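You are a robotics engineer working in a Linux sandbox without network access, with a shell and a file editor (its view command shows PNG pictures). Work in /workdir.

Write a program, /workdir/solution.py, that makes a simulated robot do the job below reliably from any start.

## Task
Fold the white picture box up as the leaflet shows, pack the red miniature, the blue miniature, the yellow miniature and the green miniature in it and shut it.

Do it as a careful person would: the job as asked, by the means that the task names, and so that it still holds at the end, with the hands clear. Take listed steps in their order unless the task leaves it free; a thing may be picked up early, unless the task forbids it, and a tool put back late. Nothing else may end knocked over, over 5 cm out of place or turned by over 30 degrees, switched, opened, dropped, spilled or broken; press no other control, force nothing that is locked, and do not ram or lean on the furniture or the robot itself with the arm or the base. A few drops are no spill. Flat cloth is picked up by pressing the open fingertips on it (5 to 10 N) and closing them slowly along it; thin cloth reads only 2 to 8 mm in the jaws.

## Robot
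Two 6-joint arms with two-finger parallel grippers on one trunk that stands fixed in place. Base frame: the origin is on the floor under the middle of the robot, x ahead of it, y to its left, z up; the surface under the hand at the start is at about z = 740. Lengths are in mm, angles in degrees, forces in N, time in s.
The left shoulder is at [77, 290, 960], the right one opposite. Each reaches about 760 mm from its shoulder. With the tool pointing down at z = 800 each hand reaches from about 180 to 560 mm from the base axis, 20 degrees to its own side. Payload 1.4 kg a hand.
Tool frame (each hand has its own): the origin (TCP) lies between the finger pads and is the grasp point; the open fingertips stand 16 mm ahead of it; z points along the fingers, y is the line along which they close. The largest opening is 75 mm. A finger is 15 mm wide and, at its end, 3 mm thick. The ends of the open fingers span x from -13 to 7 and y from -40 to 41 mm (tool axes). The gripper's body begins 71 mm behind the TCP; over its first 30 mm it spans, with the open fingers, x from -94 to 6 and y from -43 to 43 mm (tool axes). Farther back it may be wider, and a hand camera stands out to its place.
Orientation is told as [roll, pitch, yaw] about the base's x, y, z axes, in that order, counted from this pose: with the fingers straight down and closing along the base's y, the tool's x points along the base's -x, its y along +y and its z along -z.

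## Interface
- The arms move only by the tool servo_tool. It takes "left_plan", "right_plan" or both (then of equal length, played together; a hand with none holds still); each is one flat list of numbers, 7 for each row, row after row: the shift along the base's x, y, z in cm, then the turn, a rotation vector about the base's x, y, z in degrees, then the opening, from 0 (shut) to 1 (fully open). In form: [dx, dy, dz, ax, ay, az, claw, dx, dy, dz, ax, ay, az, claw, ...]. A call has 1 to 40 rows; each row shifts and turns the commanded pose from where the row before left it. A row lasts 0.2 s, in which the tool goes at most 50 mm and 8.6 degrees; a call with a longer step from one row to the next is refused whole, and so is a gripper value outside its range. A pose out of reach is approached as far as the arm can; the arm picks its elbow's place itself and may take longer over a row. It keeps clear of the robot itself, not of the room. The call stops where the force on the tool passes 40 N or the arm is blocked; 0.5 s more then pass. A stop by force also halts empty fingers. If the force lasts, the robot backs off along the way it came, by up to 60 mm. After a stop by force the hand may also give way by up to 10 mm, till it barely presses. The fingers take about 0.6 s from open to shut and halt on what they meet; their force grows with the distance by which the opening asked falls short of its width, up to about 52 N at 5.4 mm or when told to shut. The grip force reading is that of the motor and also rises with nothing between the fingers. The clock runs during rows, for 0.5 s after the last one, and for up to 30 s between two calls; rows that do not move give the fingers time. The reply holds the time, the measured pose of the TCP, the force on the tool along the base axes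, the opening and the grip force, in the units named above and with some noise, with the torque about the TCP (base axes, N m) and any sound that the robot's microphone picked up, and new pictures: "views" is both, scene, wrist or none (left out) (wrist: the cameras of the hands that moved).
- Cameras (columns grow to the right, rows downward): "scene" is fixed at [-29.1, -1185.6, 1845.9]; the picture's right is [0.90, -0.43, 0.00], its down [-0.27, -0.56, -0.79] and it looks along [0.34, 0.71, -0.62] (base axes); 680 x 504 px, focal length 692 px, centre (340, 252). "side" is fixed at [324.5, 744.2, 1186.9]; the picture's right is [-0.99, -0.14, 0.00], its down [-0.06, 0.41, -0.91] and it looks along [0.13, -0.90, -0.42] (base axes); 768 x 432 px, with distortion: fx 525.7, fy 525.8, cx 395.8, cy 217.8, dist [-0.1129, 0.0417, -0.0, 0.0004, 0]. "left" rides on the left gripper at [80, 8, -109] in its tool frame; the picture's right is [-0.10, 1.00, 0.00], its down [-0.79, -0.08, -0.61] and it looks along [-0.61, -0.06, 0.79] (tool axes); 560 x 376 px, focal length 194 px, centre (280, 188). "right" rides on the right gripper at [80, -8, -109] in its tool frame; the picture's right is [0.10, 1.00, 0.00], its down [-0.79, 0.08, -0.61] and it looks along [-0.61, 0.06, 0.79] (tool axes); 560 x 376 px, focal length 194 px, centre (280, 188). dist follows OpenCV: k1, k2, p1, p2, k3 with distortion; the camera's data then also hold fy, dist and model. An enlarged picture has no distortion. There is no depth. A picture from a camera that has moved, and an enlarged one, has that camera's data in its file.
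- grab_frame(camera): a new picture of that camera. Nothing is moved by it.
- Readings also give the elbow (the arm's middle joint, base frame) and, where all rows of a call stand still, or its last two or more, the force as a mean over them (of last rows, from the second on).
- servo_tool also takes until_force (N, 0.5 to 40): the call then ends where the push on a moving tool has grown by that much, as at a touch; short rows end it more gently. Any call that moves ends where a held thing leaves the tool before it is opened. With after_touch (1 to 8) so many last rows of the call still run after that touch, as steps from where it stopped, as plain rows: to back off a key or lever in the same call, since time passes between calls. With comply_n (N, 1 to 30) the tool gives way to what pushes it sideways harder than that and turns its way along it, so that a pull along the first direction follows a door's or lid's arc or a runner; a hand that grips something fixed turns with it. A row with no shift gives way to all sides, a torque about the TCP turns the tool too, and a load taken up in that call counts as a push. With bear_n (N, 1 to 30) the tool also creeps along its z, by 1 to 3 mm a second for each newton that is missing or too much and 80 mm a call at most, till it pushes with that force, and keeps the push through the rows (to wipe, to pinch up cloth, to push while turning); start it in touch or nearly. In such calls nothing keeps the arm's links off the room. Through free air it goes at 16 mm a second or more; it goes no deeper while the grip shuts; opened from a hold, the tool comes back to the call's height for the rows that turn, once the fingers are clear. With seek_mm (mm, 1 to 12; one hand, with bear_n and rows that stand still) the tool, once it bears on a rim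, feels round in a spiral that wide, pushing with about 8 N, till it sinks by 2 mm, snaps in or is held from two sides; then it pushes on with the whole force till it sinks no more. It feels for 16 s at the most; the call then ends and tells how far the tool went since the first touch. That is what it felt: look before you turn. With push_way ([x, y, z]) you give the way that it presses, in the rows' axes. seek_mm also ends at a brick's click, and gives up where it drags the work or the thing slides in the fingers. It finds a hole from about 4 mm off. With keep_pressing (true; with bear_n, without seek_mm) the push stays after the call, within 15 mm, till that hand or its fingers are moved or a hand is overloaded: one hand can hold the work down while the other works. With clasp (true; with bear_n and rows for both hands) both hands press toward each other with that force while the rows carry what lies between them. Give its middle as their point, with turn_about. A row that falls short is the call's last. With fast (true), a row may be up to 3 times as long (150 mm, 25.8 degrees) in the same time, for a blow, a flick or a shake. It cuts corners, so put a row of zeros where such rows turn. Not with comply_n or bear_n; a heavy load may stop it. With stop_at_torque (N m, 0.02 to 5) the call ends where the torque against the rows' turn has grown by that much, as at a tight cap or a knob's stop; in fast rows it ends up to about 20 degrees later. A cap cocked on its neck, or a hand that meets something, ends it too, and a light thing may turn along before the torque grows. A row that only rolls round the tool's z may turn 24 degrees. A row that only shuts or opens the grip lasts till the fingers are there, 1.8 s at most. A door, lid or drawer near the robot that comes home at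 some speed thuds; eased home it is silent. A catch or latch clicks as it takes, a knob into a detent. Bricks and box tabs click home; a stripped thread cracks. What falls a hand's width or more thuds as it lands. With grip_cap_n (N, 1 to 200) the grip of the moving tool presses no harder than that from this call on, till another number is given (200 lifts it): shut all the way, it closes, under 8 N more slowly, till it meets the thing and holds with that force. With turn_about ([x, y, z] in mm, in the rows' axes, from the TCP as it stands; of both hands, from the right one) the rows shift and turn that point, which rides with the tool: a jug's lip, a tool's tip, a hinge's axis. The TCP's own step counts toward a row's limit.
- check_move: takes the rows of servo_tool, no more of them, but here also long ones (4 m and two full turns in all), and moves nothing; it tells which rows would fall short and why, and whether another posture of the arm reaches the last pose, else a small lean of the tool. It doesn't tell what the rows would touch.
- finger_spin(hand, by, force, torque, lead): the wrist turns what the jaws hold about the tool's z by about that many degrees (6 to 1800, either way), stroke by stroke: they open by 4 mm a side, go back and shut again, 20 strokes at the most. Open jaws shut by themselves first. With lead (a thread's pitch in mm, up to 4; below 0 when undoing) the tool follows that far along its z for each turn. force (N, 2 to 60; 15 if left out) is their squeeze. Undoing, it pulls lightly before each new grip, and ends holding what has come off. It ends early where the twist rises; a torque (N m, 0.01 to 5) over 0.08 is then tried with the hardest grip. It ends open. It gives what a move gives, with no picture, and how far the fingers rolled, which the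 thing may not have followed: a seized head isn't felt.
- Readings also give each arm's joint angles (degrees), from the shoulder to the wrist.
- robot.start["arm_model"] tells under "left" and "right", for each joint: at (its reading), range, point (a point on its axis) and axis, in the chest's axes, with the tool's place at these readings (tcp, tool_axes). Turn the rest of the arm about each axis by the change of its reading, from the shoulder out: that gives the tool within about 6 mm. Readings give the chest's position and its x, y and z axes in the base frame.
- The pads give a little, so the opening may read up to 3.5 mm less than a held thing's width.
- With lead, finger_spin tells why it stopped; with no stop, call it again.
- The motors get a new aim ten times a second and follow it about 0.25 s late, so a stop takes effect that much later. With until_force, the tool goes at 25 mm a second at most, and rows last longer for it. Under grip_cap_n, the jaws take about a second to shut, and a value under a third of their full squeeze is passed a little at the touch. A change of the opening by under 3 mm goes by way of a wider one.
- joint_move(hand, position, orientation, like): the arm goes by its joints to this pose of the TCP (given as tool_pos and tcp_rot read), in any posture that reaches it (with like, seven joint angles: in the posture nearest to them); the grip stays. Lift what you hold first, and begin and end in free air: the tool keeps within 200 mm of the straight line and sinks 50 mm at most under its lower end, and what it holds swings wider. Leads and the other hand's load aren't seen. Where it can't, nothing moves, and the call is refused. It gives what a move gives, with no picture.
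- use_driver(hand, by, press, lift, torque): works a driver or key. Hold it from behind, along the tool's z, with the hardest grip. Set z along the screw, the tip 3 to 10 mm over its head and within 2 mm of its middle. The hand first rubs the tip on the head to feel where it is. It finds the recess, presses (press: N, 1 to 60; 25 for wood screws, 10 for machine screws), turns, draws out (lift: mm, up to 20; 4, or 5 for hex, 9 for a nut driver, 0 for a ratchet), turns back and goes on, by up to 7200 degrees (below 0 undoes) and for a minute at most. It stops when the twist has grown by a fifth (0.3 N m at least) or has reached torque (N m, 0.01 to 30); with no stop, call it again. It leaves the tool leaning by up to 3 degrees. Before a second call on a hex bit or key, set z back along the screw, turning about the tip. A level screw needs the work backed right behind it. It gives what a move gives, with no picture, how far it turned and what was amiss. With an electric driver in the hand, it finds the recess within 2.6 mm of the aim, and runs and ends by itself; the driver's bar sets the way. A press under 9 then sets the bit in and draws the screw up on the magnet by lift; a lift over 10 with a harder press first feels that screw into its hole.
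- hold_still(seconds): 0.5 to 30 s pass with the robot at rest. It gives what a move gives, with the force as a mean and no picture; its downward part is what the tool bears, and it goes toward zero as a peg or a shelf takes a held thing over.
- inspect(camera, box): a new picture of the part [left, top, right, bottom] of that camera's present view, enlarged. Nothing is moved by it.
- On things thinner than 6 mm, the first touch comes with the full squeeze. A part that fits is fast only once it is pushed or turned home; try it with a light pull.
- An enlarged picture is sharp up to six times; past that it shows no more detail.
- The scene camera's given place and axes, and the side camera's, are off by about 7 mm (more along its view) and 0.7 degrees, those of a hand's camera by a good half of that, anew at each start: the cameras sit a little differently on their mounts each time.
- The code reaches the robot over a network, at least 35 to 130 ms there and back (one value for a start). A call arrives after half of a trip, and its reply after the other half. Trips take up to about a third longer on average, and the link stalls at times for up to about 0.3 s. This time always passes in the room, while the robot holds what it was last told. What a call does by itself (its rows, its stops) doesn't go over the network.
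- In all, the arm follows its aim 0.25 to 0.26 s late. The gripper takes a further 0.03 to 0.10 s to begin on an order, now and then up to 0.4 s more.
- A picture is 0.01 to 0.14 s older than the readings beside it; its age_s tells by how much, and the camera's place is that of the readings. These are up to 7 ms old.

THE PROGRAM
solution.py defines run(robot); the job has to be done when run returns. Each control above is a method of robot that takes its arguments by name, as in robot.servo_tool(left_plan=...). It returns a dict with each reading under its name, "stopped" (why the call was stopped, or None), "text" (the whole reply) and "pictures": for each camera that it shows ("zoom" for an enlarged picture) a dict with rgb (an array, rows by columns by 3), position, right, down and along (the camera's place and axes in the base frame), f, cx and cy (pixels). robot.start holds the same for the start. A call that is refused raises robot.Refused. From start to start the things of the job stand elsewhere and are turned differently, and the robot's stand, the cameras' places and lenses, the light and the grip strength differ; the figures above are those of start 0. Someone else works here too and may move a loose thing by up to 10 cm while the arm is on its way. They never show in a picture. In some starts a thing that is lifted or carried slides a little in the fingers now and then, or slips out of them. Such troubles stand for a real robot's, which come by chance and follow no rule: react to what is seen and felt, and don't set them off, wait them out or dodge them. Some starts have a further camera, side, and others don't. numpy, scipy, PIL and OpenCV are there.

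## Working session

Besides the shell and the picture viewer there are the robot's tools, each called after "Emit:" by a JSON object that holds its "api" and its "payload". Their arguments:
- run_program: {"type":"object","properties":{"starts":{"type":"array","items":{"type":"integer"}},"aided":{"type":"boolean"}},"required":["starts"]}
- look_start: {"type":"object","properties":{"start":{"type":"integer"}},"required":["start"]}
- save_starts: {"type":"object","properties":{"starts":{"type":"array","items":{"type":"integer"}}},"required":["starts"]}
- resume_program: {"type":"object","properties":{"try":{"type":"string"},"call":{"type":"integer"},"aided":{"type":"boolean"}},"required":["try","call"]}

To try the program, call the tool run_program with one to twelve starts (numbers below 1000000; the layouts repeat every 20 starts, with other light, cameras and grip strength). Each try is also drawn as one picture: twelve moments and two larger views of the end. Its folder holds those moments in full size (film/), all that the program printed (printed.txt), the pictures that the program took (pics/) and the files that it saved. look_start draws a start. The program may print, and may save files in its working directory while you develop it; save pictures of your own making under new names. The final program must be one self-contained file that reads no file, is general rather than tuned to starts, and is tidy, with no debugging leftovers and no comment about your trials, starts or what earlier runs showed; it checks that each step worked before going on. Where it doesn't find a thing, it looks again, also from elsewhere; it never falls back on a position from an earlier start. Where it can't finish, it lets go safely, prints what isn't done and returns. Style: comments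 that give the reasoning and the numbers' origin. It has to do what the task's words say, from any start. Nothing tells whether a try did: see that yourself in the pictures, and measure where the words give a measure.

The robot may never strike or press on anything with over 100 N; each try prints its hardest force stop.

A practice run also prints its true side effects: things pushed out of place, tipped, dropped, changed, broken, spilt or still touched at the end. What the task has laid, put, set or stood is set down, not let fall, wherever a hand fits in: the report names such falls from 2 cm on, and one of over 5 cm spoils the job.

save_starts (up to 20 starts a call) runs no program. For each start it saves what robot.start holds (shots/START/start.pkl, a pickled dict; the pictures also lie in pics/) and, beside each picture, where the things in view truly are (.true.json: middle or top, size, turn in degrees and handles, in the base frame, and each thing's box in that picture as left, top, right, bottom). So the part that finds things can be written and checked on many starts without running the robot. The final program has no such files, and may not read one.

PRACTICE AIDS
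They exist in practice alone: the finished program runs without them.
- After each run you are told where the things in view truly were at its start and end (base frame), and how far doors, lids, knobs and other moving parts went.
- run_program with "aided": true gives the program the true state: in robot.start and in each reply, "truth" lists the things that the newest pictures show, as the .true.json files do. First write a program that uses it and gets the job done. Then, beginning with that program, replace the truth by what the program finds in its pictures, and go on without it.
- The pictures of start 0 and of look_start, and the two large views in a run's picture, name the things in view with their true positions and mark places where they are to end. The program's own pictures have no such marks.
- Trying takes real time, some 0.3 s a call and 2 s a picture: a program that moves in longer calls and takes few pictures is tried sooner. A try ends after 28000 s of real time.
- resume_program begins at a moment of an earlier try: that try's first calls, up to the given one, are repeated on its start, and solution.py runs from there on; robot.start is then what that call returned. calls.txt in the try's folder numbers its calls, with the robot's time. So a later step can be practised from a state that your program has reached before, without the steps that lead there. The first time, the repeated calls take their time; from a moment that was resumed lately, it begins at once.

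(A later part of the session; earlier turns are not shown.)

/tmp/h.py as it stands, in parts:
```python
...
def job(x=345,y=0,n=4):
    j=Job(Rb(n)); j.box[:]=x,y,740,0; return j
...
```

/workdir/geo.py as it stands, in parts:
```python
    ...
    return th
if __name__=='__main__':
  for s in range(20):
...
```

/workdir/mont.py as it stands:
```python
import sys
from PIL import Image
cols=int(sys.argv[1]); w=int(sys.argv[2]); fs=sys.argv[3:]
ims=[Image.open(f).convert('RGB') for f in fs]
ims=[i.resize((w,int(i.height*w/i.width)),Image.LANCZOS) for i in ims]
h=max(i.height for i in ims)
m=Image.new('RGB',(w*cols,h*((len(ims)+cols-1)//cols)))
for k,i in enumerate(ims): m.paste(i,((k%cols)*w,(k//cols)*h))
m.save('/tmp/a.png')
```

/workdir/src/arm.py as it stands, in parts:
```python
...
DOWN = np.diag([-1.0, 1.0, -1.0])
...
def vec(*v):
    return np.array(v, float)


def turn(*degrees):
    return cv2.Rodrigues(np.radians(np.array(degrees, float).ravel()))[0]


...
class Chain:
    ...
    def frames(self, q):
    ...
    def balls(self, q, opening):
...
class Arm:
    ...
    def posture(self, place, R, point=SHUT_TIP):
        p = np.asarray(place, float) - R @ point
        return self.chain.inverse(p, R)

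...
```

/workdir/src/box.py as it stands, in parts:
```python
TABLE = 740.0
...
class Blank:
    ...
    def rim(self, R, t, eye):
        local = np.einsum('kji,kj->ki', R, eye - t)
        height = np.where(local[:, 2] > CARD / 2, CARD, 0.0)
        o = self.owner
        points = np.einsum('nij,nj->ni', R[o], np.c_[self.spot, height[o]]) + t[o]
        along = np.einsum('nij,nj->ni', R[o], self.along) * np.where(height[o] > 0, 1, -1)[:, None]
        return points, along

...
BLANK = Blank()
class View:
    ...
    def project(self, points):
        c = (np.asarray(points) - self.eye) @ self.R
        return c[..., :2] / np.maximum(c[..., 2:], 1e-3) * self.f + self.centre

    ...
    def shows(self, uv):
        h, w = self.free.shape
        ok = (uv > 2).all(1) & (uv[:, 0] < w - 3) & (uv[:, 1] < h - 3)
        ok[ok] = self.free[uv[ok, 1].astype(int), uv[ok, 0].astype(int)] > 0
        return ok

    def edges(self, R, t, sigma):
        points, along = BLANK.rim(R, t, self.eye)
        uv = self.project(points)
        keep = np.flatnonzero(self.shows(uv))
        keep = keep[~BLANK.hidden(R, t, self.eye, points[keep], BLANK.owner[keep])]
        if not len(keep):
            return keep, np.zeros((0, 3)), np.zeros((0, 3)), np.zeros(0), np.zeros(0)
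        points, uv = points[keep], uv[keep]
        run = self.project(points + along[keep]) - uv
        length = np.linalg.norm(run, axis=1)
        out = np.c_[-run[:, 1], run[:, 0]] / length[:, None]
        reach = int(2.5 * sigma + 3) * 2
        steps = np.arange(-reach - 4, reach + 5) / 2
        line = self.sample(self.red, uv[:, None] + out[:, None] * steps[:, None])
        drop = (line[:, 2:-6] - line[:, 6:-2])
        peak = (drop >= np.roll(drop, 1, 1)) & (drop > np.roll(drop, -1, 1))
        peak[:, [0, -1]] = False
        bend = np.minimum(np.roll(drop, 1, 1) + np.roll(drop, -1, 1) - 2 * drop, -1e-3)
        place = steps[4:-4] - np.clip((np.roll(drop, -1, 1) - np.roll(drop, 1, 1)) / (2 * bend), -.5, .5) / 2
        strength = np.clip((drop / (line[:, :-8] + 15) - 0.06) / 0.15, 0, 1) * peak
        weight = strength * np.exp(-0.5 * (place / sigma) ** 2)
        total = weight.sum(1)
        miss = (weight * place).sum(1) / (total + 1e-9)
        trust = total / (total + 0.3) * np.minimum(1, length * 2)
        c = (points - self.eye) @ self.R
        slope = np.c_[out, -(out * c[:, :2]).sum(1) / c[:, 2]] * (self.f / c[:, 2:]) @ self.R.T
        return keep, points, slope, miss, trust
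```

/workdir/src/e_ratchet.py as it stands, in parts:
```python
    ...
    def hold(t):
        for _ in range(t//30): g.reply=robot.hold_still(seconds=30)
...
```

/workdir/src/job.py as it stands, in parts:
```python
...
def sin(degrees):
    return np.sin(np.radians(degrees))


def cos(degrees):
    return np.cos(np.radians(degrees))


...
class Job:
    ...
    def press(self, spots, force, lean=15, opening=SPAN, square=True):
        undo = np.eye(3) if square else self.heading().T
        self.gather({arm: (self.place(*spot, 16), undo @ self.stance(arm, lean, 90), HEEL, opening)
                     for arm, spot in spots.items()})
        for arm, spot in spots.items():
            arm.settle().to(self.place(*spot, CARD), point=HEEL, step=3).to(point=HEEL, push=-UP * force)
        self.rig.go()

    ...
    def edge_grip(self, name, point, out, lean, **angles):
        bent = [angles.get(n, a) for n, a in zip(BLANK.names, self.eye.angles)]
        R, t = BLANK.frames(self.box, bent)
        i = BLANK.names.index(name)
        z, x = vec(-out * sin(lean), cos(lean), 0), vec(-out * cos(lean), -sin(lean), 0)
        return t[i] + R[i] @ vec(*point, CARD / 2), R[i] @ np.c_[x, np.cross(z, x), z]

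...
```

```bash
cd /workdir; cut -c1-190 runs/068_start4/log.txt; for r in 063 064 065 066; do echo "== $r"; awk '/^def run\(robot\)/{f=1} f' runs/${r}_start4/solution.py | sed -n '18,100p'; done | cut -c1-230
```

```text
== pre #390
v000 #392 l 113/202 (383 -9 740 -3) off (-1 8 2) front=89 top=90 inner=89 lid=-2 ear+=90 heel+=71 back=3 ear-=90 side+=89 side-=89 heel-=77
v001 #396 r 90/122 (365 -1 740 -1) off (2 9 2) inner=91
    heel+=141 o0.0/0.0 g43 e (-1 -4 0) push (0 0 0) F (-5 -4 2)
    heel+=143 o0.0/0.0 g42 e (-1 -2 0) push (0 1 -0) F (-3 -2 1)
    heel+=145 o0.0/0.0 g42 e (-0 -1 -0) push (0 1 -1) F (-2 -2 2)
    heel+=146 o0.0/0.0 g42 e (-0 -1 -0) push (0 1 -1) F (-4 -3 2)
v002 #407 r 128/158 (363 -2 740 -1) off (0 8 2) heel+=87
v003 #409 r 107/206 (362 -1 740 -1) off (-1 9 2) 
    heel-=154 o0.0/0.0 g42 e (-2 -4 0) push (0 0 0) F (2 -1 0)
    heel-=155 o0.0/0.0 g42 e (-2 -2 0) push (0 0 -0) F (0 -0 -0)
    heel-=156 o0.0/0.0 g42 e (-2 -2 0) push (0 1 -1) F (-2 -2 1)
    heel-=153 o0.0/0.0 g42 e (1 1 0) push (0 1 -1) F (1 -1 1)
v004 #420 r 131/224 (362 -1 740 -1) off (-1 9 2) heel-=91
== raise_lid #422
v005 #424 l 116/211 (362 -2 740 -1) off (-1 8 2) top=88
v007 #429 rl 163/459 (359 16 740 -1) off (-3 8 2) inner=93
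v008 zoom side
    back=3 lid=0 flap=0 top=88 o0.0/0.0 g43 e (-1 2 -1) push (0 0 0) F (2 -4 -3)
    back=3 lid=32 flap=1 top=88 o0.0/0.0 g42 e (-0 0 1) push (0 0 0) F (-4 -2 0)
v009 zoom side
v011 #441 rl 53/502 (359 21 739 1) off (-2 9 4) lid=15
== fold_wings #441
  >> 444 right hand OOR: row 8 (row 8: the arm would meet the robot's body; short by 12.0 mm and 4.0 degrees)
  jump (17.0 -8.5 6.5)
v012 #445 r 39/87 (341 71 739 -23) off (-3 8 2) back=43
  >> 446 right hand OOR: row 1 (row 1: the arm would meet the robot's body; short by 34.0 mm and 6.0 degrees)
    back=43 lid=15 flap=1 wing+=0 o49.9/0.0 g0 e (-7 -139 -76) push (0 0 0) F (0 0 2)
  >> 448 right hand OOR: row 39 (row 39: joint 6 at its end (1 is at the shoulder); short by 3.0 mm and 4.0 degrees)
    back=43 lid=14 flap=1 wing+=0 o0.0/0.0 g40 e (-12 -141 -82) push (0 0 0) F (3 -0 0)
v013 zoom right
v014 #454 r 32/126 (337 71 739 -23) off (-8 7 2) 
  >> 455 right hand OOR: row 2 (row 2: joint 4 at its end (1 is at the shoulder); short by 6.0 mm and 0.0 degrees)
v015 #456 r 45/134 (336 71 739 -23) off (-9 7 2) 
    back=43 lid=11 flap=1 wing-=-2 o1.9/0.0 g55 e (2 2 9) push (0 0 0) F (-2 -2 1)
    back=43 lid=13 flap=-12 wing-=148 o1.9/0.0 g55 e (-1 -1 8) push (0 0 0) F (-0 4 -0)
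v016 zoom right
v017 #465 r 123/337 (341 78 740 -23) off (-3 14 3) lid=13 wing-=86
== fold_flap #465
v018 #469 r 53/216 (337 16 740 22) off (-4 5 5) 
    back=42 lid=12 flap=126 o1.9/0.0 g55 e (-2 1 -2) push (0 0 0) F (-1 1 1)
v019 zoom side
v020 #476 r 69/308 (336 14 740 18) off (-5 3 1) flap=74
== leave_front #476
== shut #479
  jump (3.1 98.2 -6.3)
v022 #483 lr 66/256 (364 87 740 -10) off (-4 -8 -3) top=86 back=16
    back=91 lid=32 flap=74 wing+=0 wing-=86 o0.0/0.0 g42 e (-3 1 -1) push (0 2 -1) F (-0 -1 1)
    back=91 lid=42 flap=74 wing+=0 wing-=86 o0.0/0.0 g42 e (-5 3 -1) push (0 2 -2) F (-7 -5 2)
    back=91 lid=44 flap=74 wing+=0 wing-=86 o0.0/0.0 g42 e (-5 -3 6) push (0 2 -2) F (-6 -8 6)
v023 zoom side
    back=91 lid=44 flap=74 wing+=0 wing-=86 o0.0/0.0 g42 e (-5 -10 17) push (0 2 -4) F (-6 -11 11)
    back=91 lid=44 flap=74 wing+=0 wing-=86 o0.0/0.0 g42 e (-5 -15 29) push (0 2 -6) F (-5 -14 19)
    back=91 lid=45 flap=72 wing+=0 wing-=86 o0.0/0.0 g42 e (-6 -18 38) push (0 2 -8) F (-5 -14 24)
v024 zoom side
    back=91 lid=45 flap=71 wing+=0 wing-=86 o0.0/0.0 g42 e (-6 -20 41) push (0 1 -10) F (-5 -14 26)
    back=91 lid=45 flap=70 wing+=0 wing-=86 o0.0/0.0 g42 e (-6 -21 42) push (0 1 -12) F (-1 -12 32)
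v025 zoom side
    back=88 lid=92 flap=-30 wing+=0 wing-=87 o0.0/0.0 g42 e (-5 -18 -3) push (0 0 -20) F (-2 -3 26)
v026 zoom side
v028 #510 rl 187/446 (366 98 740 -7) off (-5 0 0) wing+=-6 lid=84 back=86 flap=-9
    back=86 lid=83 flap=-9 wing+=-6 wing-=87 o0.0/0.0 g41 e (-2 -2 -2) push (0 0 0) F (1 0 -2)
v029 zoom side
== end #513
== 063
        ALL='front top inner ear+ ear- side+ side-'
        def pose(front, top, inner, tilt, opening=0):
            return (self.on('inner', (-15, np.interp(front,(20,70),(168,161)), -1), front=front, top=top, inner=inner),
                    self.heading() @ turn(-tilt, 0, 0) @ DOWN, vec(0, -opening / 2, 16))
        place, R, point = pose(4, 0, 0, 55)
        back = self.heading() @ vec(0, 35, 0)
        self.gather({arm: (place + back + UP * 25, R, point, 0), holder: (*self.wall_grip(holder, 'side-', -50, 55, 25), SHUT_TIP, 36)})
        self.look(arm, holder)
        grip = self.wall_grip(holder, 'side-', -50, 14, 25)
        holder.settle().to(*grip, step=8).wait(1, claw=0)
        arm.settle().to(place + back, step=8).go()
        holder.to(grip[0] + UP * 25, turn(0, 4, 0) @ grip[1], step=8).go()
        arm.to(place, step=8).go()
        holder.to(*grip, step=8).to(push=vec(2,2,-22)).go()
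        self.look(holder)
        root = vec(0, 0, 30)
        held, origin = holder.at(root), self.box[:3].copy()
        way = [(f, 0, 0, 55) for f in (15, 30, 45, 60, 75, 90)]
        way += [(90, t, 0, 55 - t) for t in (15, 30, 45, 60)]+[(90,68,0,-10),(90,68,0,-10,16),(90,68,0,-10,32)]
        extra = np.zeros(3)
        for stage in way:
            place, R, point = pose(*stage)
            bent = sum(stage[:3])
            push = self.heading() @ vec(0, -sin(min(bent, 185)), cos(min(bent, 185))) * np.interp(bent, (90, 120, 160), (2, 6, 8))
            arm.to(place, R, point, push + extra, -2 * point[1], 6, True).go()
            if bent == 75:
                holder.to(R=self.wall_grip(holder, 'side-', -50, 14, 25, 95)[1], point=root, push=holder.push, step=4).go()
            extra = np.clip(extra + 0.7 * arm.lack(point), -8, 8)
            self.box[:2] = (origin + holder.at(root) - held)[:2]
            if bent > 140: self.note(ALL)
        def tell(): self.note(ALL); log('      B',f1(self.local(arm.at(vec(0,-arm.opening()/2,16)))))
        place,R,point=pose(90,90,20,-2,30)
        arm.to(place,R,point,-UP*15,30,4,True).go(); tell()
        for k in range(6):
            if arm.at(point)[2]<place[2]-9: break
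            if k==3: holder.to(step=4).wait(1,claw=24); log('holder off')
            arm.wait(5).go(); tell()
        holder.to(step=4).wait(1, claw=24)
        self.rise(holder); self.rig.go(); tell(); self.shot('side')
        for o,z,down in ((27,24,12),(24,22,11),(21,20,10),(18,18,9),(15,17,8),(12,16,8),(9,16,8),(6,16,8),(0,16,12)):
            arm.to(self.place(-15,98,z),self.heading()@DOWN,vec(0,max(o,8)/2,16),-UP*down,o,3,True).wait(1).go(); tell()
        self.shot('side')
        arm.to(step=3).wait(1, claw=35)
        self.rise(arm)
        self.rig.go()
        self.look(arm, holder); self.shot('side')
Dev.ex=ex
RESUME='/workdir/runs/061_start4/ck_ex.pkl'; TODO=['ex']
== 064
        ALL='front top inner ear+ ear- side+ side-'
        def pose(front, top, inner, tilt, opening=0):
            return (self.on('inner', (-15, np.interp(front,(20,70),(168,161)), -1), front=front, top=top, inner=inner),
                    self.heading() @ turn(-tilt, 0, 0) @ DOWN, vec(0, -opening / 2, 16))
        place, R, point = pose(4, 0, 0, 55)
        back = self.heading() @ vec(0, 35, 0)
        self.gather({arm: (place + back + UP * 25, R, point, 0), holder: (*self.wall_grip(holder, 'side-', -50, 55, 25), SHUT_TIP, 36)})
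        self.look(arm, holder)
        grip = self.wall_grip(holder, 'side-', -50, 14, 25)
        holder.settle().to(*grip, step=8).wait(1, claw=0)
        arm.settle().to(place + back, step=8).go()
        holder.to(grip[0] + UP * 25, turn(0, 4, 0) @ grip[1], step=8).go()
        arm.to(place, step=8).go()
        holder.to(*grip, step=8).to(push=vec(2,2,-22)).go()
        self.look(holder)
        root = vec(0, 0, 30)
        held, origin = holder.at(root), self.box[:3].copy()
        way = [(f, 0, 0, 55) for f in (15, 30, 45, 60, 75, 90)]
        way += [(90, t, 0, 55 - t) for t in (15, 30, 45, 60)]+[(90,68,0,-10),(90,68,0,-10,16),(90,68,0,-10,32)]
        extra = np.zeros(3)
        for stage in way:
            place, R, point = pose(*stage)
            bent = sum(stage[:3])
            push = self.heading() @ vec(0, -sin(min(bent, 185)), cos(min(bent, 185))) * np.interp(bent, (90, 120, 160), (2, 6, 8))
            arm.to(place, R, point, push + extra, -2 * point[1], 6, True).go()
            if bent == 75:
                holder.to(R=self.wall_grip(holder, 'side-', -50, 14, 25, 95)[1], point=root, push=holder.push, step=4).go()
            extra = np.clip(extra + 0.7 * arm.lack(point), -8, 8)
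            self.box[:2] = (origin + holder.at(root) - held)[:2]
            if bent > 140: self.note(ALL)
        def tell(): self.note(ALL); log('      B',f1(self.local(arm.at(vec(0,-arm.opening()/2,16)))))
        place,R,point=pose(90,90,20,-2,30)
        arm.to(place,R,point,-UP*15,30,4,True).go(); tell()
        for k in range(6):
            if arm.at(point)[2]<place[2]-9: break
            if k==3: holder.to(step=4).wait(1,claw=24); log('holder off')
            arm.wait(5).go(); tell()
        holder.to(step=4).wait(1, claw=24)
        self.rise(holder); self.rig.go(); tell(); self.shot('side')
        for o,z,down in ((27,24,12),(24,22,11),(21,20,10),(18,18,9),(15,17,8),(12,16,8),(9,16,8)):
            arm.to(self.place(-15,98,z),self.heading()@DOWN,vec(0,max(o,8)/2,16),-UP*down,o,3,True).wait(1).go(); tell()
def ex2(self):
        arm, holder = self.left, self.right
        ALL='front top inner ear+ ear- side+ side-'
        def tell(): self.note(ALL); log('      B',f1(self.local(arm.at(vec(0,-arm.opening()/2,16)))))
        arm.wait(8,claw=6).go(); tell()
        arm.wait(10,claw=7.5).go(); tell()
        arm.to(push=-UP*22).wait(10).go(); tell()
        arm.wait(10,claw=8.5).go(); tell()
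        arm.wait(10,claw=9.5).go(); tell()
        self.shot('side')
def ex3(self):
        arm, holder = self.left, self.right
        ALL='front top inner ear+ ear- side+ side-'
        def tell(): self.note(ALL)
        arm.to(step=3).wait(1, claw=35)
        self.rise(arm)
        self.rig.go()
        self.look(arm, holder); self.shot('side')
Dev.ex,Dev.ex2,Dev.ex3=ex,ex2,ex3
RESUME='/workdir/runs/061_start4/ck_ex.pkl'; TODO=['ex', 'ex2', 'ex3']
== 065
        ALL='front top inner side+'
        def tell(): self.note(ALL); log('      B',f1(self.local(arm.at(vec(0,-arm.opening()/2,16)))),f1([self.robot.truth.get(k,0) for k in ALL.split()]))
        self.park(holder); self.look(holder)
        arm.wait(4,claw=6).go(); tell()
        for t in (6,12,-6,-12,0):
            arm.to(self.place(-15,93.5,14),self.heading()@turn(t,0,0)@DOWN,push=-UP*12,step=3).wait(4).go(); tell()
        arm.to(push=-UP*4).wait(2,claw=12).go()
        arm.to(self.place(55,93,14),self.heading()@turn(0,15,0)@DOWN,push=-UP*4,step=8).wait(3).go(); tell()
        arm.wait(4,claw=7).go(); tell()
def ex3(self):
        arm, holder = self.left, self.right
        ALL='front top inner side+'
        def tell(): self.note(ALL,holder); log('      R',f1(self.local(holder.at())),f1([self.robot.truth.get(k,0) for k in ALL.split()]))
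        R=self.heading()@turn(20,-8,0)@turn(0,0,145)@DOWN
        self.travel(holder,self.place(-70,91,65),R,claw=0); self.look(holder)
        holder.settle().to(self.place(-70,91,44),step=5)
        for f in (8,16,24,30):
            holder.to(push=-UP*f).wait(5).go(); tell()
        self.shot('side')
        arm.wait(5,claw=9.5).go(); tell()
        holder.to(step=3); self.rise(holder); self.rig.go()
        arm.to(step=3).wait(1, claw=70)
        self.rise(arm)
        self.rig.go()
        self.look(arm, holder); self.shot('side')
Dev.ex2,Dev.ex3=ex2,ex3
RESUME='/workdir/runs/064_start4/ck_ex2.pkl'; TODO=['ex2', 'ex3']
== 066
        ALL='front top inner side+'
        def tell(): self.note(ALL); log('      B',f1(self.local(arm.at(vec(0,-arm.opening()/2,16)))),f1([self.robot.truth.get(k,0) for k in ALL.split()]))
        for o in (12,16,22,30,50): arm.wait(5,claw=o).go(); tell()
        arm.to(step=3).wait(1, claw=70)
        arm.to(self.place(55,93,75),self.heading()@DOWN)
        self.rig.go()
        self.look(arm, holder); self.shot('side')
        self.rig.reply=self.robot.hold_still(seconds=20); tell()
        self.park(arm)
        self.travel(holder,self.place(0,10,50),self.heading()@turn(20,0,0)@turn(0,0,90)@DOWN); self.shot('right')
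Dev.ex3=ex3
RESUME='/workdir/runs/065_start4/ck_ex3.pkl'; TODO=['ex3']
```

```bash
cd /workdir; sed -n '470,490p' runs/068_start4/calls.txt | cut -c1-200; head -3 runs/068_start4/calls.txt | cut -c1-200; python3 mont.py 3 520 runs/068_start4/v0{19,20,21,22,23,24}.jpg; ls runs/068_start4/film
```

```text
470 845.7 s servo_tool
471 851.1 s servo_tool
472 861.7 s hold_still
473 861.8 s inspect
474 861.9 s inspect
475 865.4 s servo_tool
476 865.5 s grab_frame
477 870.7 s servo_tool
478 874.5 s servo_tool
479 876.9 s servo_tool
480 882.0 s servo_tool
481 883.8 s servo_tool
482 883.8 s grab_frame
483 883.9 s grab_frame
484 890.2 s servo_tool
485 895.6 s servo_tool
486 895.7 s inspect
487 896.9 s servo_tool
488 897.0 s inspect
489 898.1 s servo_tool
490 898.2 s inspect
1 2.4 s servo_tool
2 2.5 s grab_frame
3 2.6 s grab_frame
00_639s.png
01_673s.png
02_673s.png
03_710s.png
04_752s.png
05_752s.png
06_795s.png
07_795s.png
08_841s.png
09_890s.png
10_890s.png
11_936s.png
```

View /tmp/a.png

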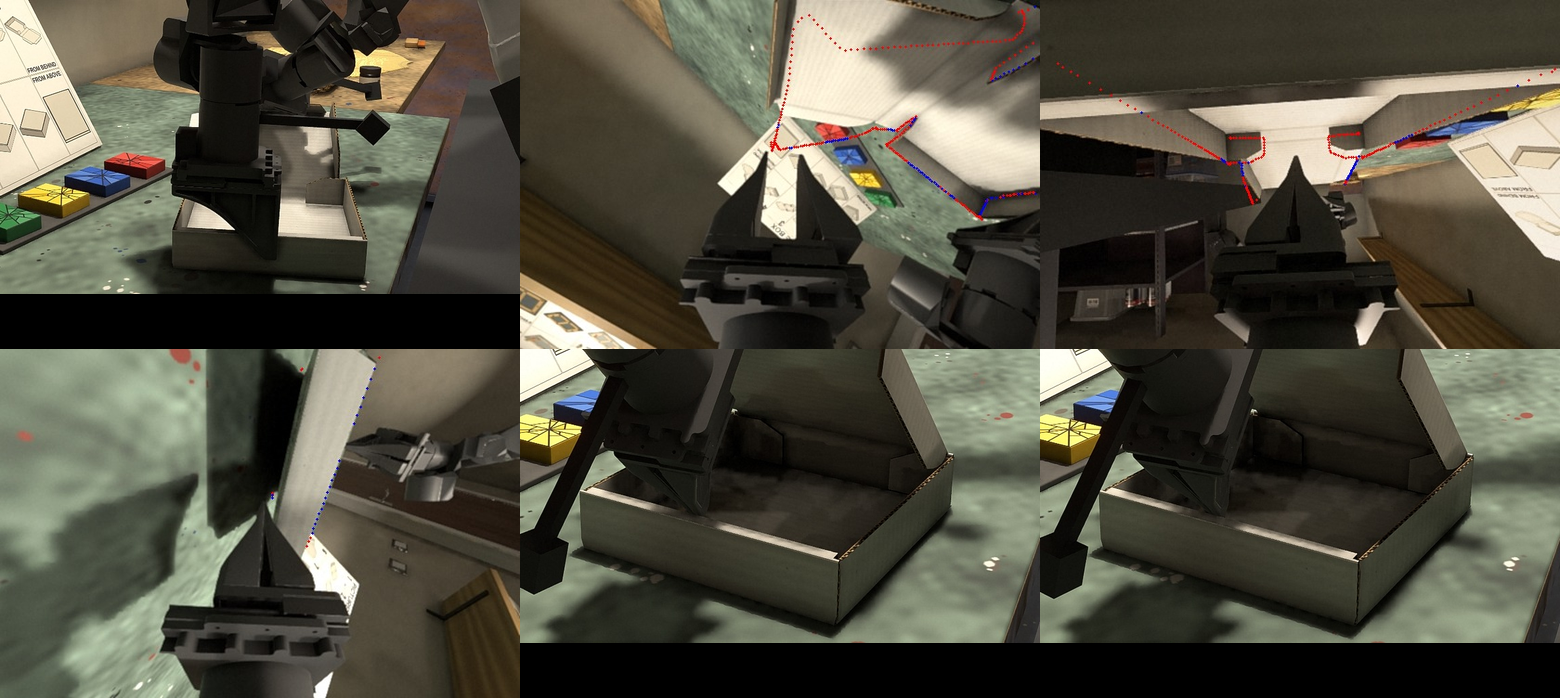

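```bash
cd /workdir; cat > /tmp/t1.py <<'E'
exec(open('/tmp/h.py').read())
c=pickle.load(open('/workdir/runs/068_start4/ck_fold_wings.pkl','rb'))
j=job(); e=j.eye; e.x[:]=c['x']; e.P[:]=c['P']; j.rig.reply=c['reply']
for a,q,d in zip((j.left,j.right),c['seen'],c['arms']): e.seen_at[a]=q; a.__dict__.update(d)
print(j.box,dict(zip(BLANK.names,e.angles.round())))
arm=j.right; ch=arm.chain
print('limits',ch.limits.T); print('points',ch.points,'axes',ch.axes)
q0=arm.posture(vec(380, -380, TABLE + 190), turn(25, -15, 0) @ DOWN); print('q0',q0)
j.box[[0,1,3]]=325,80,-28
for name,side in(('wing+',1),('wing-',-1)):
  for ang,off in((0,50),(0,0),(50,0),(100,0),(152,0),(85,55)):
    P,R=j.edge_grip(name, (side * (110 + off * sin(10)), -285 - off * cos(10)), side, 10, **{name: ang})
    try: q=arm.posture(P,R)
    except Exception as x: print(x); continue
    p,R,ax,pts=ch.frames(q); b=ch.balls(q,50)
    print(name,ang,off,'q',q.round(),'tip',P.round(),'cam',b[17,:3].round(),'j5',pts[4].round(),'j4',pts[3].round(),'elb',pts[2].round())
E
python3 /tmp/t1.py; grep -n "meet\|OOR" runs/*/log.txt | cut -c1-200 | tail -20
```

```text
[359.   20.5 739.5   0.5] {'base': np.float64(0.0), 'front': np.float64(91.0), 'top': np.float64(88.0), 'inner': np.float64(93.0), 'back': np.float64(4.0), 'lid': np.float64(15.0), 'flap': np.float64(1.0), 'side+': np.float64(88.0), 'ear+': np.float64(90.0), 'heel+': np.float64(88.0), 'wing+': np.float64(0.0), 'side-': np.float64(89.0), 'ear-': np.float64(90.0), 'heel-': np.float64(90.0), 'wing-': np.float64(1.0)}
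limits [[-148.  -88.    2.  -88.    2. -118.]
 [ 173.  118.  175.   88.  178.  118.]]
points [[  59.9 -300.1  919.3]
 [  76.8 -289.3  960.2]
 [ 145.6 -245.5 1211.3]
 [ 357.8 -110.2 1193.8]
 [ 391.4  -88.8 1120. ]
 [ 358.1 -109.8 1084.5]] axes [[ 0.   0.   1. ]
 [-0.5  0.8  0. ]
 [-0.5  0.8  0. ]
 [-0.5  0.8  0. ]
 [-0.8 -0.5 -0. ]
 [ 0.   0.  -1. ]]
q0 [-26.6  18.1  94.2  65.3  60.9 -25.9]
wing+ 0 50 q [-34.  43. 128.  49.  25. -40.] tip [ 278. -261.  808.] cam [ 159. -356.  855.] j5 [ 293. -457.  838.] j4 [ 308. -467.  920.] elb [ 227. -413. 1152.]
wing+ 0 0 q [-23.  41. 137.  19.  19. -14.] tip [ 292. -216.  792.] cam [ 174. -310.  839.] j5 [ 317. -410.  836.] j4 [ 301. -403.  918.] elb [ 237. -376. 1160.]
wing+ 50 0 q [-16.  14. 153.   3.  27. -36.] tip [ 288. -207.  808.] cam [ 181. -325.  812.] j5 [ 300. -368.  925.] j4 [ 250. -354.  991.] elb [ 141. -323. 1216.]
joints [ -6. -10. 176. -22.  37. -58.]
joints [  4. -87. 201.  10.  46. -90.]
wing+ 85 55 q [-27. -10. 159.  30.  29. -84.] tip [ 256. -243.  840.] cam [ 177. -380.  830.] j5 [ 232. -386.  966.] j4 [ 195. -368. 1040.] elb [  38. -289. 1220.]
wing- 0 50 q [163.  39. 153.  35. 152.  47.] tip [  68. -150.  808.] cam [  57. -301.  855.] j5 [-100. -250.  834.] j4 [-126. -242.  914.] elb [-118. -245. 1166.]
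wing- 0 0 q [143.  38. 166. -19. 161.   1.] tip [  98. -113.  792.] cam [  86. -264.  839.] j5 [ -76. -197.  844.] j4 [ -49. -218.  921.] elb [ -85. -191. 1170.]
joints [127.  -5. 183. -30. 148.  11.]
joints [ 78.   1. 201. -83. 102.  18.]
joints [   5. -117.  196.   58.   33.   23.]
joints [147. -64. 176.  61. 151.  76.]
runs/052_start4/log.txt:93:  >> 317 left hand out of reach, approached as far as the arm can: row 13 (row 13: the arm would meet the robot's body; short by 11.0 mm an
runs/052_start4/log.txt:97:  >> 353 right hand out of reach, approached as far as the arm can: row 21 (row 21: the arm would meet the other arm; short by 9.0 mm and 3
runs/052_start4/log.txt:99:  >> 356 left hand out of reach, approached as far as the arm can: row 13 (row 13: the arm would meet the robot's body; short by 11.0 mm an
runs/053_start4/log.txt:2:left hand would fall short: row 1, 2 (row 1: the arm would meet the robot's body; short by 48.0 mm and 13.0 degrees; no clear posture reaches the last pose from here)
runs/053_start4/log.txt:6:right hand would fall short: row 1, 2 (row 1: the arm would meet the robot's body; short by 45.0 mm and 13.0 degrees; no clear posture reaches the last pose from here)
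runs/055_start4/log.txt:16:  >> 216 left hand out of reach, approached as far as the arm can: row 8 (row 8: the arm would meet
runs/055_start4/log.txt:26:  >> 244 left hand out of reach, approached as far as the arm can: row 4 (row 4: the arm would meet
runs/055_start4/log.txt:29:  >> 256 left hand out of reach, approached as far as the arm can: row 6 (row 6: the arm would meet
runs/062_start4/log.txt:3:  >> 296 right hand OOR: row 11 (row 11: the arm would meet the robot's body; short by 17.0 mm and 3.0 degrees)
runs/062_start4/log.txt:14:  >> 325 right hand OOR: row 4 (row 4: the arm would meet the other arm; short by 19.0 mm and 1.0 degrees)
runs/062_start4/log.txt:16:  >> 327 right hand OOR: row 1 (row 1: the arm would meet the other arm; short by 42.0 mm and 1.0 degrees)
runs/062_start4/log.txt:21:  >> 334 left hand OOR: row 1 (row 1: the arm would meet the other arm; short by 9.0 mm and 3.0 degrees)
runs/065_start4/log.txt:23:  >> 368 right hand OOR: row 1 (row 1: the arm would meet the other arm; short by 8.0 mm and 1.0 degrees)
runs/065_start4/log.txt:30:  >> 374 right hand OOR: row 1 (row 1: the arm would meet the robot's body; short by 6.0 mm and 1.0 degrees)
runs/065_start4/log.txt:36:  >> 379 right hand OOR: row 6 (row 6: the arm would meet the other arm; short by 18.0 mm and 3.0 degrees)
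runs/067_start4/log.txt:22:  >> 425 right hand OOR: row 6 (row 6: the arm would meet the robot's body; short by 6.0 mm and 0.0 degrees)
runs/068_start4/log.txt:24:  >> 444 right hand OOR: row 8 (row 8: the arm would meet the robot's body; short by 12.0 mm and 4.0 degrees)
runs/068_start4/log.txt:27:  >> 446 right hand OOR: row 1 (row 1: the arm would meet the robot's body; short by 34.0 mm and 6.0 degrees)
runs/068_start4/log.txt:29:  >> 448 right hand OOR: row 39 (row 39: joint 6 at its end (1 is at the shoulder); short by 3.0 mm and 4.0 degrees)
runs/068_start4/log.txt:33:  >> 455 right hand OOR: row 2 (row 2: joint 4 at its end (1 is at the shoulder); short by 6.0 mm and 0.0 degrees)
```

View /workdir/runs/068_start4/film/07_795s.png

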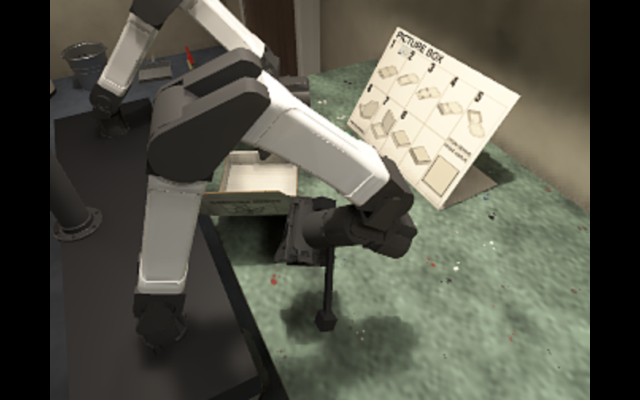

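```bash
cd /workdir; python3 mont.py 2 640 runs/068_start4/v0{25,26,29}.jpg runs/068_start4/film/11*; cat runs/068_start4/printed.txt | tail -5
```

```text
(no output)
```

View /tmp/a.png

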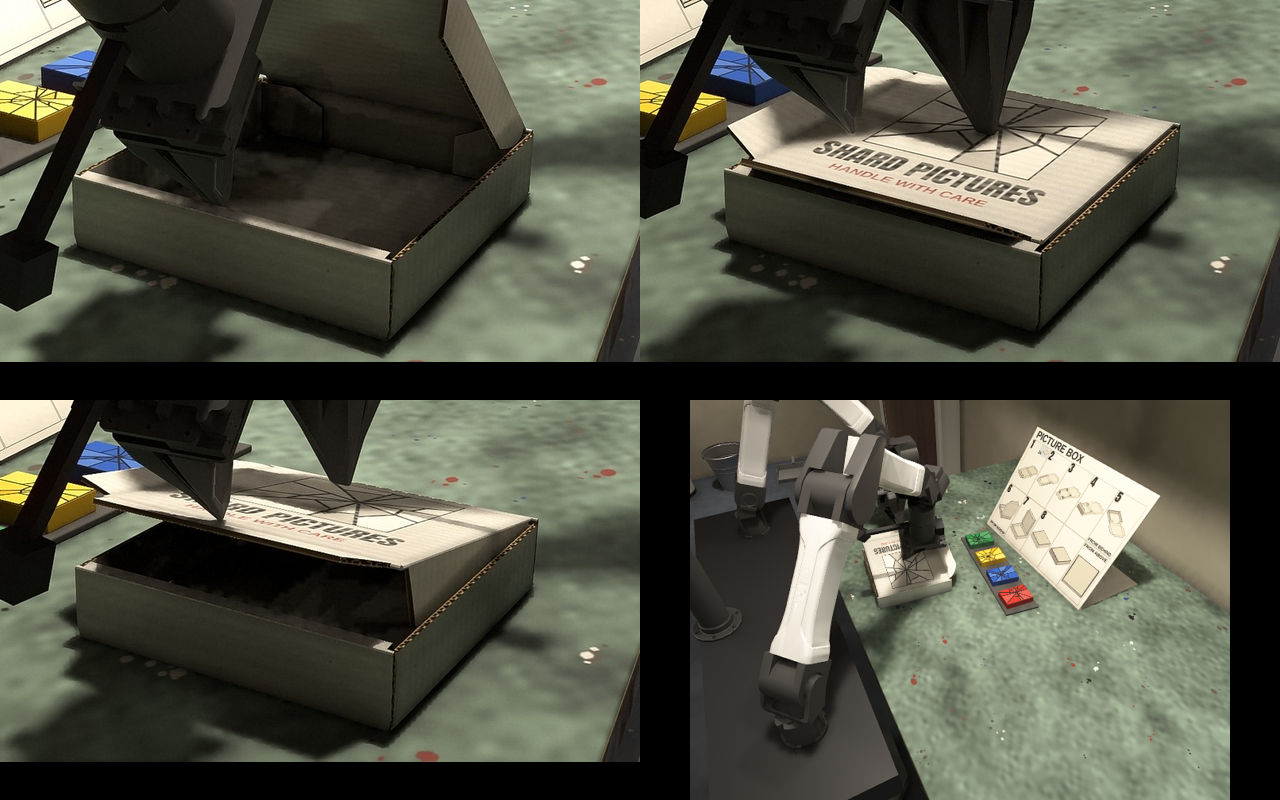

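```bash
cd /workdir
python3 - <<'E'
import re
s=open('/workdir/src/box.py').read()
s=s.replace("""    def edges(self, R, t, sigma):
        points, along = BLANK.rim(R, t, self.eye)
        uv = self.project(points)
        keep = np.flatnonzero(self.shows(uv))""","""    def edges(self, R, t, sigma, panels=None):
        points, along = BLANK.rim(R, t, self.eye)
        uv = self.project(points)
        keep = np.flatnonzero(self.shows(uv) & (True if panels is None else panels[BLANK.owner]))""")
open('/workdir/src/box.py','w').write(s)
E
cat > /tmp/v1.py <<'E'
exec(open('/tmp/h.py').read())
import glob,time
def views(r):
    out=[]
    for rgb,free,eye,R,f,c in r['shots']:
        v=View(dict(rgb=rgb,position=eye,right=R[:,0],down=R[:,1],along=R[:,2],f=f,cx=c[0]+.5,cy=c[1]+.5)); v.free=free; out.append(v)
    return out
def support(V,box,ang,panels):
    R,t=BLANK.frames(box,ang); s=n=0
    for v in V:
        k,_,_,_,w=v.edges(R,t,1.3,panels); s+=(w-.3).sum(); n+=len(k)
    return s,n
if __name__=='__main__':
  for f in sorted(glob.glob('/workdir/runs/*/rec.pkl')):
    recs=pickle.load(open(f,'rb'))
    for k,r in enumerate(recs):
        if 'prior' not in r: continue
        V=views(r); x=r['x']
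        for i,n in enumerate(BLANK.names):
            if i and (r['prior'][1][4+i]>3 or abs(r['prior'][0][4+i]-x[4+i])>6):
                A=np.arange(-10,125,2.5); S=[]
                for a in A:
                    ang=x[4:].copy(); ang[i]=a; S.append(support(V,x[:4],ang,BLANK.moves[:,i]))
                S=np.array(S); b=S[:,0].argmax(); st=support(V,x[4-4:4],x[4:],BLANK.moves[:,i])
                far=np.abs(A-A[b])>12
                print(f[14:17],k,n,'true %.0f prior %.0f best %.0f  score %.0f/%d second %.0f@%.0f  attrue %.0f/%d'%(x[4+i],r['prior'][0][4+i],A[b],S[b,0],S[b,1],S[far,0].max(),A[far][S[far,0].argmax()],*st),'  <<<' if abs(A[b]-x[4+i])>6 else '')
E
time python3 /tmp/v1.py
```

```text
044 2 side+ true 1 prior 33 best 0  score 41/114 second 34@12  attrue 41/114 
044 4 side+ true 2 prior 33 best 0  score 42/114 second 34@12  attrue 42/114 
044 6 side+ true 2 prior 33 best 2  score 41/114 second 32@15  attrue 41/114 
044 8 side+ true 10 prior 33 best 10  score 40/114 second 34@-2  attrue 40/114 
044 10 side+ true 11 prior 33 best 10  score 37/94 second 32@-2  attrue 37/94 
044 12 side+ true 15 prior 33 best 15  score 36/94 second 32@2  attrue 36/94 
045 2 side+ true 1 prior 33 best 0  score 41/114 second 33@12  attrue 41/114 
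045 4 side+ true 0 prior 33 best 0  score 41/114 second 33@12  attrue 41/114 
045 6 side+ true 0 prior 33 best 0  score 41/114 second 32@12  attrue 41/114 
045 8 side+ true 0 prior 33 best 0  score 41/114 second 33@12  attrue 41/114 
045 10 side+ true -0 prior 33 best 0  score 41/114 second 33@12  attrue 41/114 
045 12 side+ true 0 prior 33 best 0  score 41/114 second 32@12  attrue 41/114 
046 3 side+ true 0 prior 33 best 0  score 41/114 second 32@12  attrue 41/114 
046 5 side+ true 1 prior 33 best 0  score 41/114 second 33@12  attrue 41/114 
046 7 side+ true 1 prior 33 best 0  score 42/114 second 33@12  attrue 42/114 
046 9 side+ true 0 prior 33 best 0  score 41/114 second 33@12  attrue 41/114 
046 11 side+ true 0 prior 33 best 0  score 41/114 second 33@12  attrue 41/114 
046 13 side+ true 7 prior 33 best 5  score 40/114 second 31@18  attrue 40/114 
048 3 side+ true -0 prior 33 best 0  score 41/114 second 32@12  attrue 41/114 
048 5 side+ true 4 prior 33 best 2  score 41/114 second 33@15  attrue 41/114 
048 7 side+ true 5 prior 33 best 5  score 38/93 second 31@18  attrue 38/93 
048 9 side+ true 4 prior 33 best 5  score 37/92 second 29@18  attrue 37/92 
048 11 side+ true 4 prior 33 best 2  score 38/94 second 33@15  attrue 38/94 
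048 13 side+ true 5 prior 33 best 2  score 41/114 second 33@15  attrue 41/114 
049 2 side+ true 8 prior 33 best 8  score 41/114 second 32@-5  attrue 41/114 
049 4 side+ true 10 prior 33 best 10  score 39/114 second 32@-2  attrue 39/114 
049 6 side+ true 13 prior 33 best 12  score 39/114 second 31@0  attrue 39/114 
049 8 side+ true 17 prior 33 best 15  score 39/114 second 27@2  attrue 39/114 
049 10 side+ true 20 prior 33 best 20  score 37/114 second 20@8  attrue 37/114 
049 12 side+ true 25 prior 33 best 25  score 33/114 second 5@12  attrue 33/114 
050 2 side+ true 5 prior 33 best 5  score 41/114 second 33@-8  attrue 41/114 
050 4 side+ true 10 prior 33 best 10  score 39/114 second 31@-2  attrue 39/114 
050 6 side+ true 19 prior 33 best 18  score 37/114 second 23@5  attrue 37/114 
050 8 side+ true 22 prior 33 best 22  score 34/114 second 13@10  attrue 35/114 
050 10 side+ true 25 prior 33 best 25  score 32/114 second -1@12  attrue 32/114 
050 12 side+ true 25 prior 33 best 25  score 32/114 second 15@-10  attrue 32/114 
051 3 side+ true 6 prior 33 best 5  score 41/114 second 31@-8  attrue 41/114 
051 5 side+ true 19 prior 33 best 18  score 36/114 second 22@5  attrue 36/114 
051 7 side+ true 21 prior 33 best 20  score 36/114 second 21@-10  attrue 36/114 
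051 9 side+ true 21 prior 33 best 20  score 36/114 second 18@-10  attrue 36/114 
051 11 side+ true 23 prior 33 best 22  score 35/114 second 16@-10  attrue 35/114 
051 13 side+ true 23 prior 33 best 22  score 33/114 second 18@-8  attrue 33/114 
052 2 side+ true 4 prior 6 best 2  score 41/114 second 33@-10  attrue 41/114 
052 4 side+ true 11 prior 13 best 10  score 39/114 second 29@-2  attrue 39/114 
052 6 side+ true 31 prior 26 best 30  score 30/114 second -9@18  attrue 30/114 
052 8 side+ true 47 prior 39 best 48  score 19/92 second -11@85  attrue 20/92 
052 10 side+ true 80 prior 80 best 80  score 20/95 second -12@92  attrue 20/95 
052 14 side- true 0 prior 0 best 0  score 33/110 second 13@12  attrue 33/110 
052 16 side- true 0 prior 0 best 0  score 30/104 second 4@12  attrue 30/104 
052 18 side- true 0 prior 0 best 0  score 38/104 second 30@12  attrue 38/104 
052 20 side- true -0 prior 0 best 0  score 42/114 second 34@12  attrue 42/114 
052 22 side- true 23 prior 24 best 22  score 35/112 second 23@10  attrue 35/112 
052 24 side- true 37 prior 34 best 38  score 26/90 second 10@-10  attrue 26/90 
054 2 side+ true 0 prior 1 best 0  score 40/114 second 28@12  attrue 40/114 
054 4 side+ true 14 prior 14 best 15  score 25/94 second 15@2  attrue 25/94 
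054 6 side+ true 15 prior 9 best 15  score 33/114 second 23@2  attrue 33/114 
054 8 side+ true 36 prior 30 best 35  score 27/114 second -7@82  attrue 27/114 
054 10 side+ true 46 prior 22 best 45  score 18/92 second -8@80  attrue 19/92 
054 13 side+ true 81 prior 80 best 80  score 16/92 second -2@92  attrue 19/92 
054 21 side- true -0 prior 0 best 0  score 36/104 second 29@12  attrue 37/104 
055 9 side- true -0 prior 0 best 0  score 32/98 second 12@32  attrue 32/98 
055 11 side- true -0 prior 0 best 0  score 38/104 second 32@12  attrue 39/104 
055 13 side- true -0 prior 0 best 0  score 38/106 second 31@12  attrue 38/106 
055 15 side- true -0 prior 0 best 0  score 27/85 second 3@12  attrue 27/85 
055 17 side- true -0 prior 0 best 0  score 41/114 second 33@12  attrue 41/114 
055 19 side- true -0 prior 5 best 0  score 41/114 second 32@12  attrue 41/114 
055 23 side- true -0 prior 0 best 0  score 39/107 second 31@12  attrue 39/107 
055 25 side- true -0 prior 0 best 0  score 36/102 second 28@12  attrue 36/102 
055 27 side- true -0 prior 0 best 0  score 40/111 second 31@12  attrue 40/111 
055 29 side- true 3 prior 10 best 2  score 40/114 second 31@15  attrue 39/114 
056 3 side- true 26 prior 33 best 25  score 37/97 second 24@90  attrue 37/97 
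056 5 side- true 40 prior 36 best 40  score 25/91 second -7@120  attrue 25/91 
056 7 side- true 80 prior 80 best 80  score 19/50 second 5@95  attrue 20/53 
056 9 ear+ true 73 prior 78 best 72  score 4/32 second -3@60  attrue 4/32 
056 11 ear- true 77 prior 78 best 8  score 4/32 second 1@78  attrue 1/32   <<<
056 13 heel+ true 72 prior 78 best 72  score 8/31 second -3@105  attrue 8/31 
056 15 heel- true 78 prior 78 best 78  score -1/31 second -2@10  attrue -1/31 
057 1 front true 93 prior -0 best 98  score 7/100 second -7@50  attrue -11/90 
057 1 top true 38 prior -0 best 45  score 9/74 second -2@30  attrue -8/71   <<<
057 1 inner true 32 prior 1 best 40  score 10/72 second -2@25  attrue -7/67   <<<
057 1 ear+ true 106 prior 72 best 105  score 11/32 second 6@85  attrue 11/32 
057 1 ear- true 105 prior 77 best 122  score 0/4 second -1@110  attrue -1/3   <<<
058 1 top true 7 prior -0 best 8  score 2/4 second 1@122  attrue 2/4 
058 1 side- true 92 prior 76 best 90  score 0/36 second -2@105  attrue -2/35 
058 2 top true 22 prior 7 best 22  score 25/80 second 16@10  attrue 25/80 
058 2 inner true -1 prior 6 best -2  score 24/79 second 15@10  attrue 24/78 
058 2 side- true 80 prior 92 best 80  score 38/188 second -9@92  attrue 38/188 
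059 2 front true 51 prior 5 best 50  score 10/111 second -6@20  attrue 15/111 
059 2 top true 26 prior 3 best 28  score 8/96 second 0@115  attrue 10/96 
059 2 inner true 67 prior 2 best 68  score 10/90 second 3@18  attrue 10/90 
059 2 ear+ true 80 prior 72 best 78  score 4/32 second -1@65  attrue 4/32 
060 1 front true 6 prior -0 best 5  score 8/22 second 1@20  attrue 9/22 
061 1 ear+ true 79 prior 78 best 80  score 3/32 second -2@65  attrue 4/32 
061 3 ear- true 87 prior 78 best 5  score 3/32 second 2@92  attrue -0/32   <<<
061 7 front true 6 prior -2 best 8  score 8/22 second 1@40  attrue 9/21 
062 1 front true 8 prior -2 best 8  score 9/21 second 2@20  attrue 9/21 
062 2 front true 92 prior 8 best 92  score 25/55 second 7@115  attrue 25/55 
062 2 top true 89 prior 4 best 90  score 24/54 second 12@102  attrue 24/54 
062 2 inner true 44 prior 3 best 45  score 24/52 second 19@58  attrue 24/52 
062 2 side+ true 89 prior 82 best 122  score 5/51 second -2@88  attrue -3/62   <<<
062 2 ear+ true 93 prior 78 best 60  score 1/7 second 1@45  attrue -0/1   <<<
062 2 side- true 88 prior 76 best 88  score 14/73 second 14@120  attrue 13/72 
062 3 front true 47 prior 92 best 48  score 16/94 second -5@35  attrue 17/94 
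062 3 top true 51 prior 89 best 52  score 12/79 second 5@35  attrue 15/79 
062 3 inner true 23 prior 44 best 22  score 15/75 second 1@52  attrue 15/75 
062 3 side+ true 80 prior 89 best 80  score 12/113 second -5@98  attrue 12/114 
062 3 ear+ true 79 prior 93 best 78  score 9/39 second 4@65  attrue 9/39 
062 3 side- true 80 prior 88 best 80  score 39/189 second -5@122  attrue 40/188 
063 1 front true 5 prior -2 best 5  score 7/18 second 0@28  attrue 7/18 
063 2 front true 53 prior 5 best 52  score 14/117 second -6@8  attrue 15/117 
063 2 top true 54 prior 3 best 55  score 11/103 second -9@-8  attrue 11/103 
063 2 inner true 60 prior 2 best 60  score 12/101 second -10@72  attrue 12/101 
064 1 front true 5 prior -2 best 5  score 7/17 second 0@28  attrue 7/17 
064 2 front true 45 prior 5 best 5  score -2/70 second -7@42  attrue -12/108   <<<
064 2 top true 34 prior 3 best 122  score -3/12 second -5@-10  attrue -15/94   <<<
064 2 inner true 79 prior 2 best 20  score -2/46 second -5@32  attrue -14/90   <<<
064 2 ear- true 78 prior 86 best 65  score -1/10 second -1@50  attrue -2/10   <<<
065 0 front true 90 prior 5 best 95  score 5/59 second 3@82  attrue 5/56 
065 0 top true 69 prior 3 best 72  score 5/53 second 3@60  attrue 5/54 
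065 0 inner true 107 prior 2 best 108  score 4/52 second 1@-8  attrue 4/52 
065 0 ear+ true 90 prior 78 best 42  score -0/15 second -1@90  attrue -1/2   <<<
065 0 side- true 86 prior 77 best 85  score 5/63 second -10@-5  attrue 5/63 
065 1 top true 78 prior 69 best 122  score 3/12 second 2@92  attrue -3/39   <<<
066 0 top true 77 prior 69 best 90  score 9/89 second -8@78  attrue -8/57   <<<
066 0 inner true 101 prior 107 best 112  score 11/84 second -9@98  attrue -10/53   <<<
067 1 top true 90 prior 77 best 102  score 21/52 second 1@90  attrue 1/4   <<<
067 1 inner true 89 prior 101 best 100  score 20/46 second 5@85  attrue 0/0   <<<
067 3 back true 5 prior 50 best 5  score 6/76 second -10@-10  attrue 7/77 
067 3 lid true 64 prior 12 best 65  score -4/81 second -15@42  attrue 5/73 
067 5 wing+ true 80 prior 85 best 82  score -5/52 second -7@68  attrue -5/52 
067 6 wing- true 21 prior 2 best 22  score 6/52 second -9@10  attrue 6/52 
067 7 wing- true 88 prior 85 best 90  score -4/52 second -8@75  attrue -5/52 
067 9 lid true 43 prior 52 best 42  score 15/156 second 1@115  attrue 29/156 
067 9 flap true 75 prior 72 best 82  score 14/53 second -6@70  attrue 11/53   <<<
067 11 lid true 65 prior 43 best 65  score 28/80 second -15@98  attrue 28/80 
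068 0 top true 90 prior 77 best 102  score 20/52 second 1@90  attrue 1/4   <<<
068 0 inner true 89 prior 101 best 100  score 20/46 second 6@85  attrue 0/0   <<<
068 2 heel+ true 87 prior 92 best 88  score 9/31 second -4@75  attrue 9/31 
068 4 heel- true 91 prior 92 best 90  score 1/30 second -1@5  attrue 1/30 
068 7 back true 4 prior 50 best 35  score -12/79 second -25@22  attrue -40/161   <<<
068 7 lid true 15 prior 12 best 48  score -13/82 second -13@68  attrue -35/139   <<<
068 8 back true 42 prior 4 best 42  score 3/87 second -12@12  attrue 3/87 
068 9 wing+ true 0 prior 85 best 105  score 0/0 second 0@118  attrue -6/25   <<<
068 11 wing- true 86 prior 85 best 85  score -1/51 second -8@65  attrue -1/51 
068 13 flap true 74 prior 72 best 62  score 0/36 second -5@48  attrue -10/40   <<<
068 14 back true 15 prior 40 best 15  score -5/91 second -25@32  attrue 7/92 
068 15 back true 86 prior 15 best 85  score 5/269 second -7@105  attrue 25/239 
068 15 lid true 83 prior 12 best 82  score 26/230 second 1@108  attrue 28/230 
068 15 flap true -10 prior 75 best -10  score 13/87 second -6@12  attrue 13/87 
068 15 wing+ true -7 prior -0 best 48  score 3/35 second 3@8  attrue 2/25   <<<
real	0m14.703s
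user	0m12.510s
sys	0m0.723s
```

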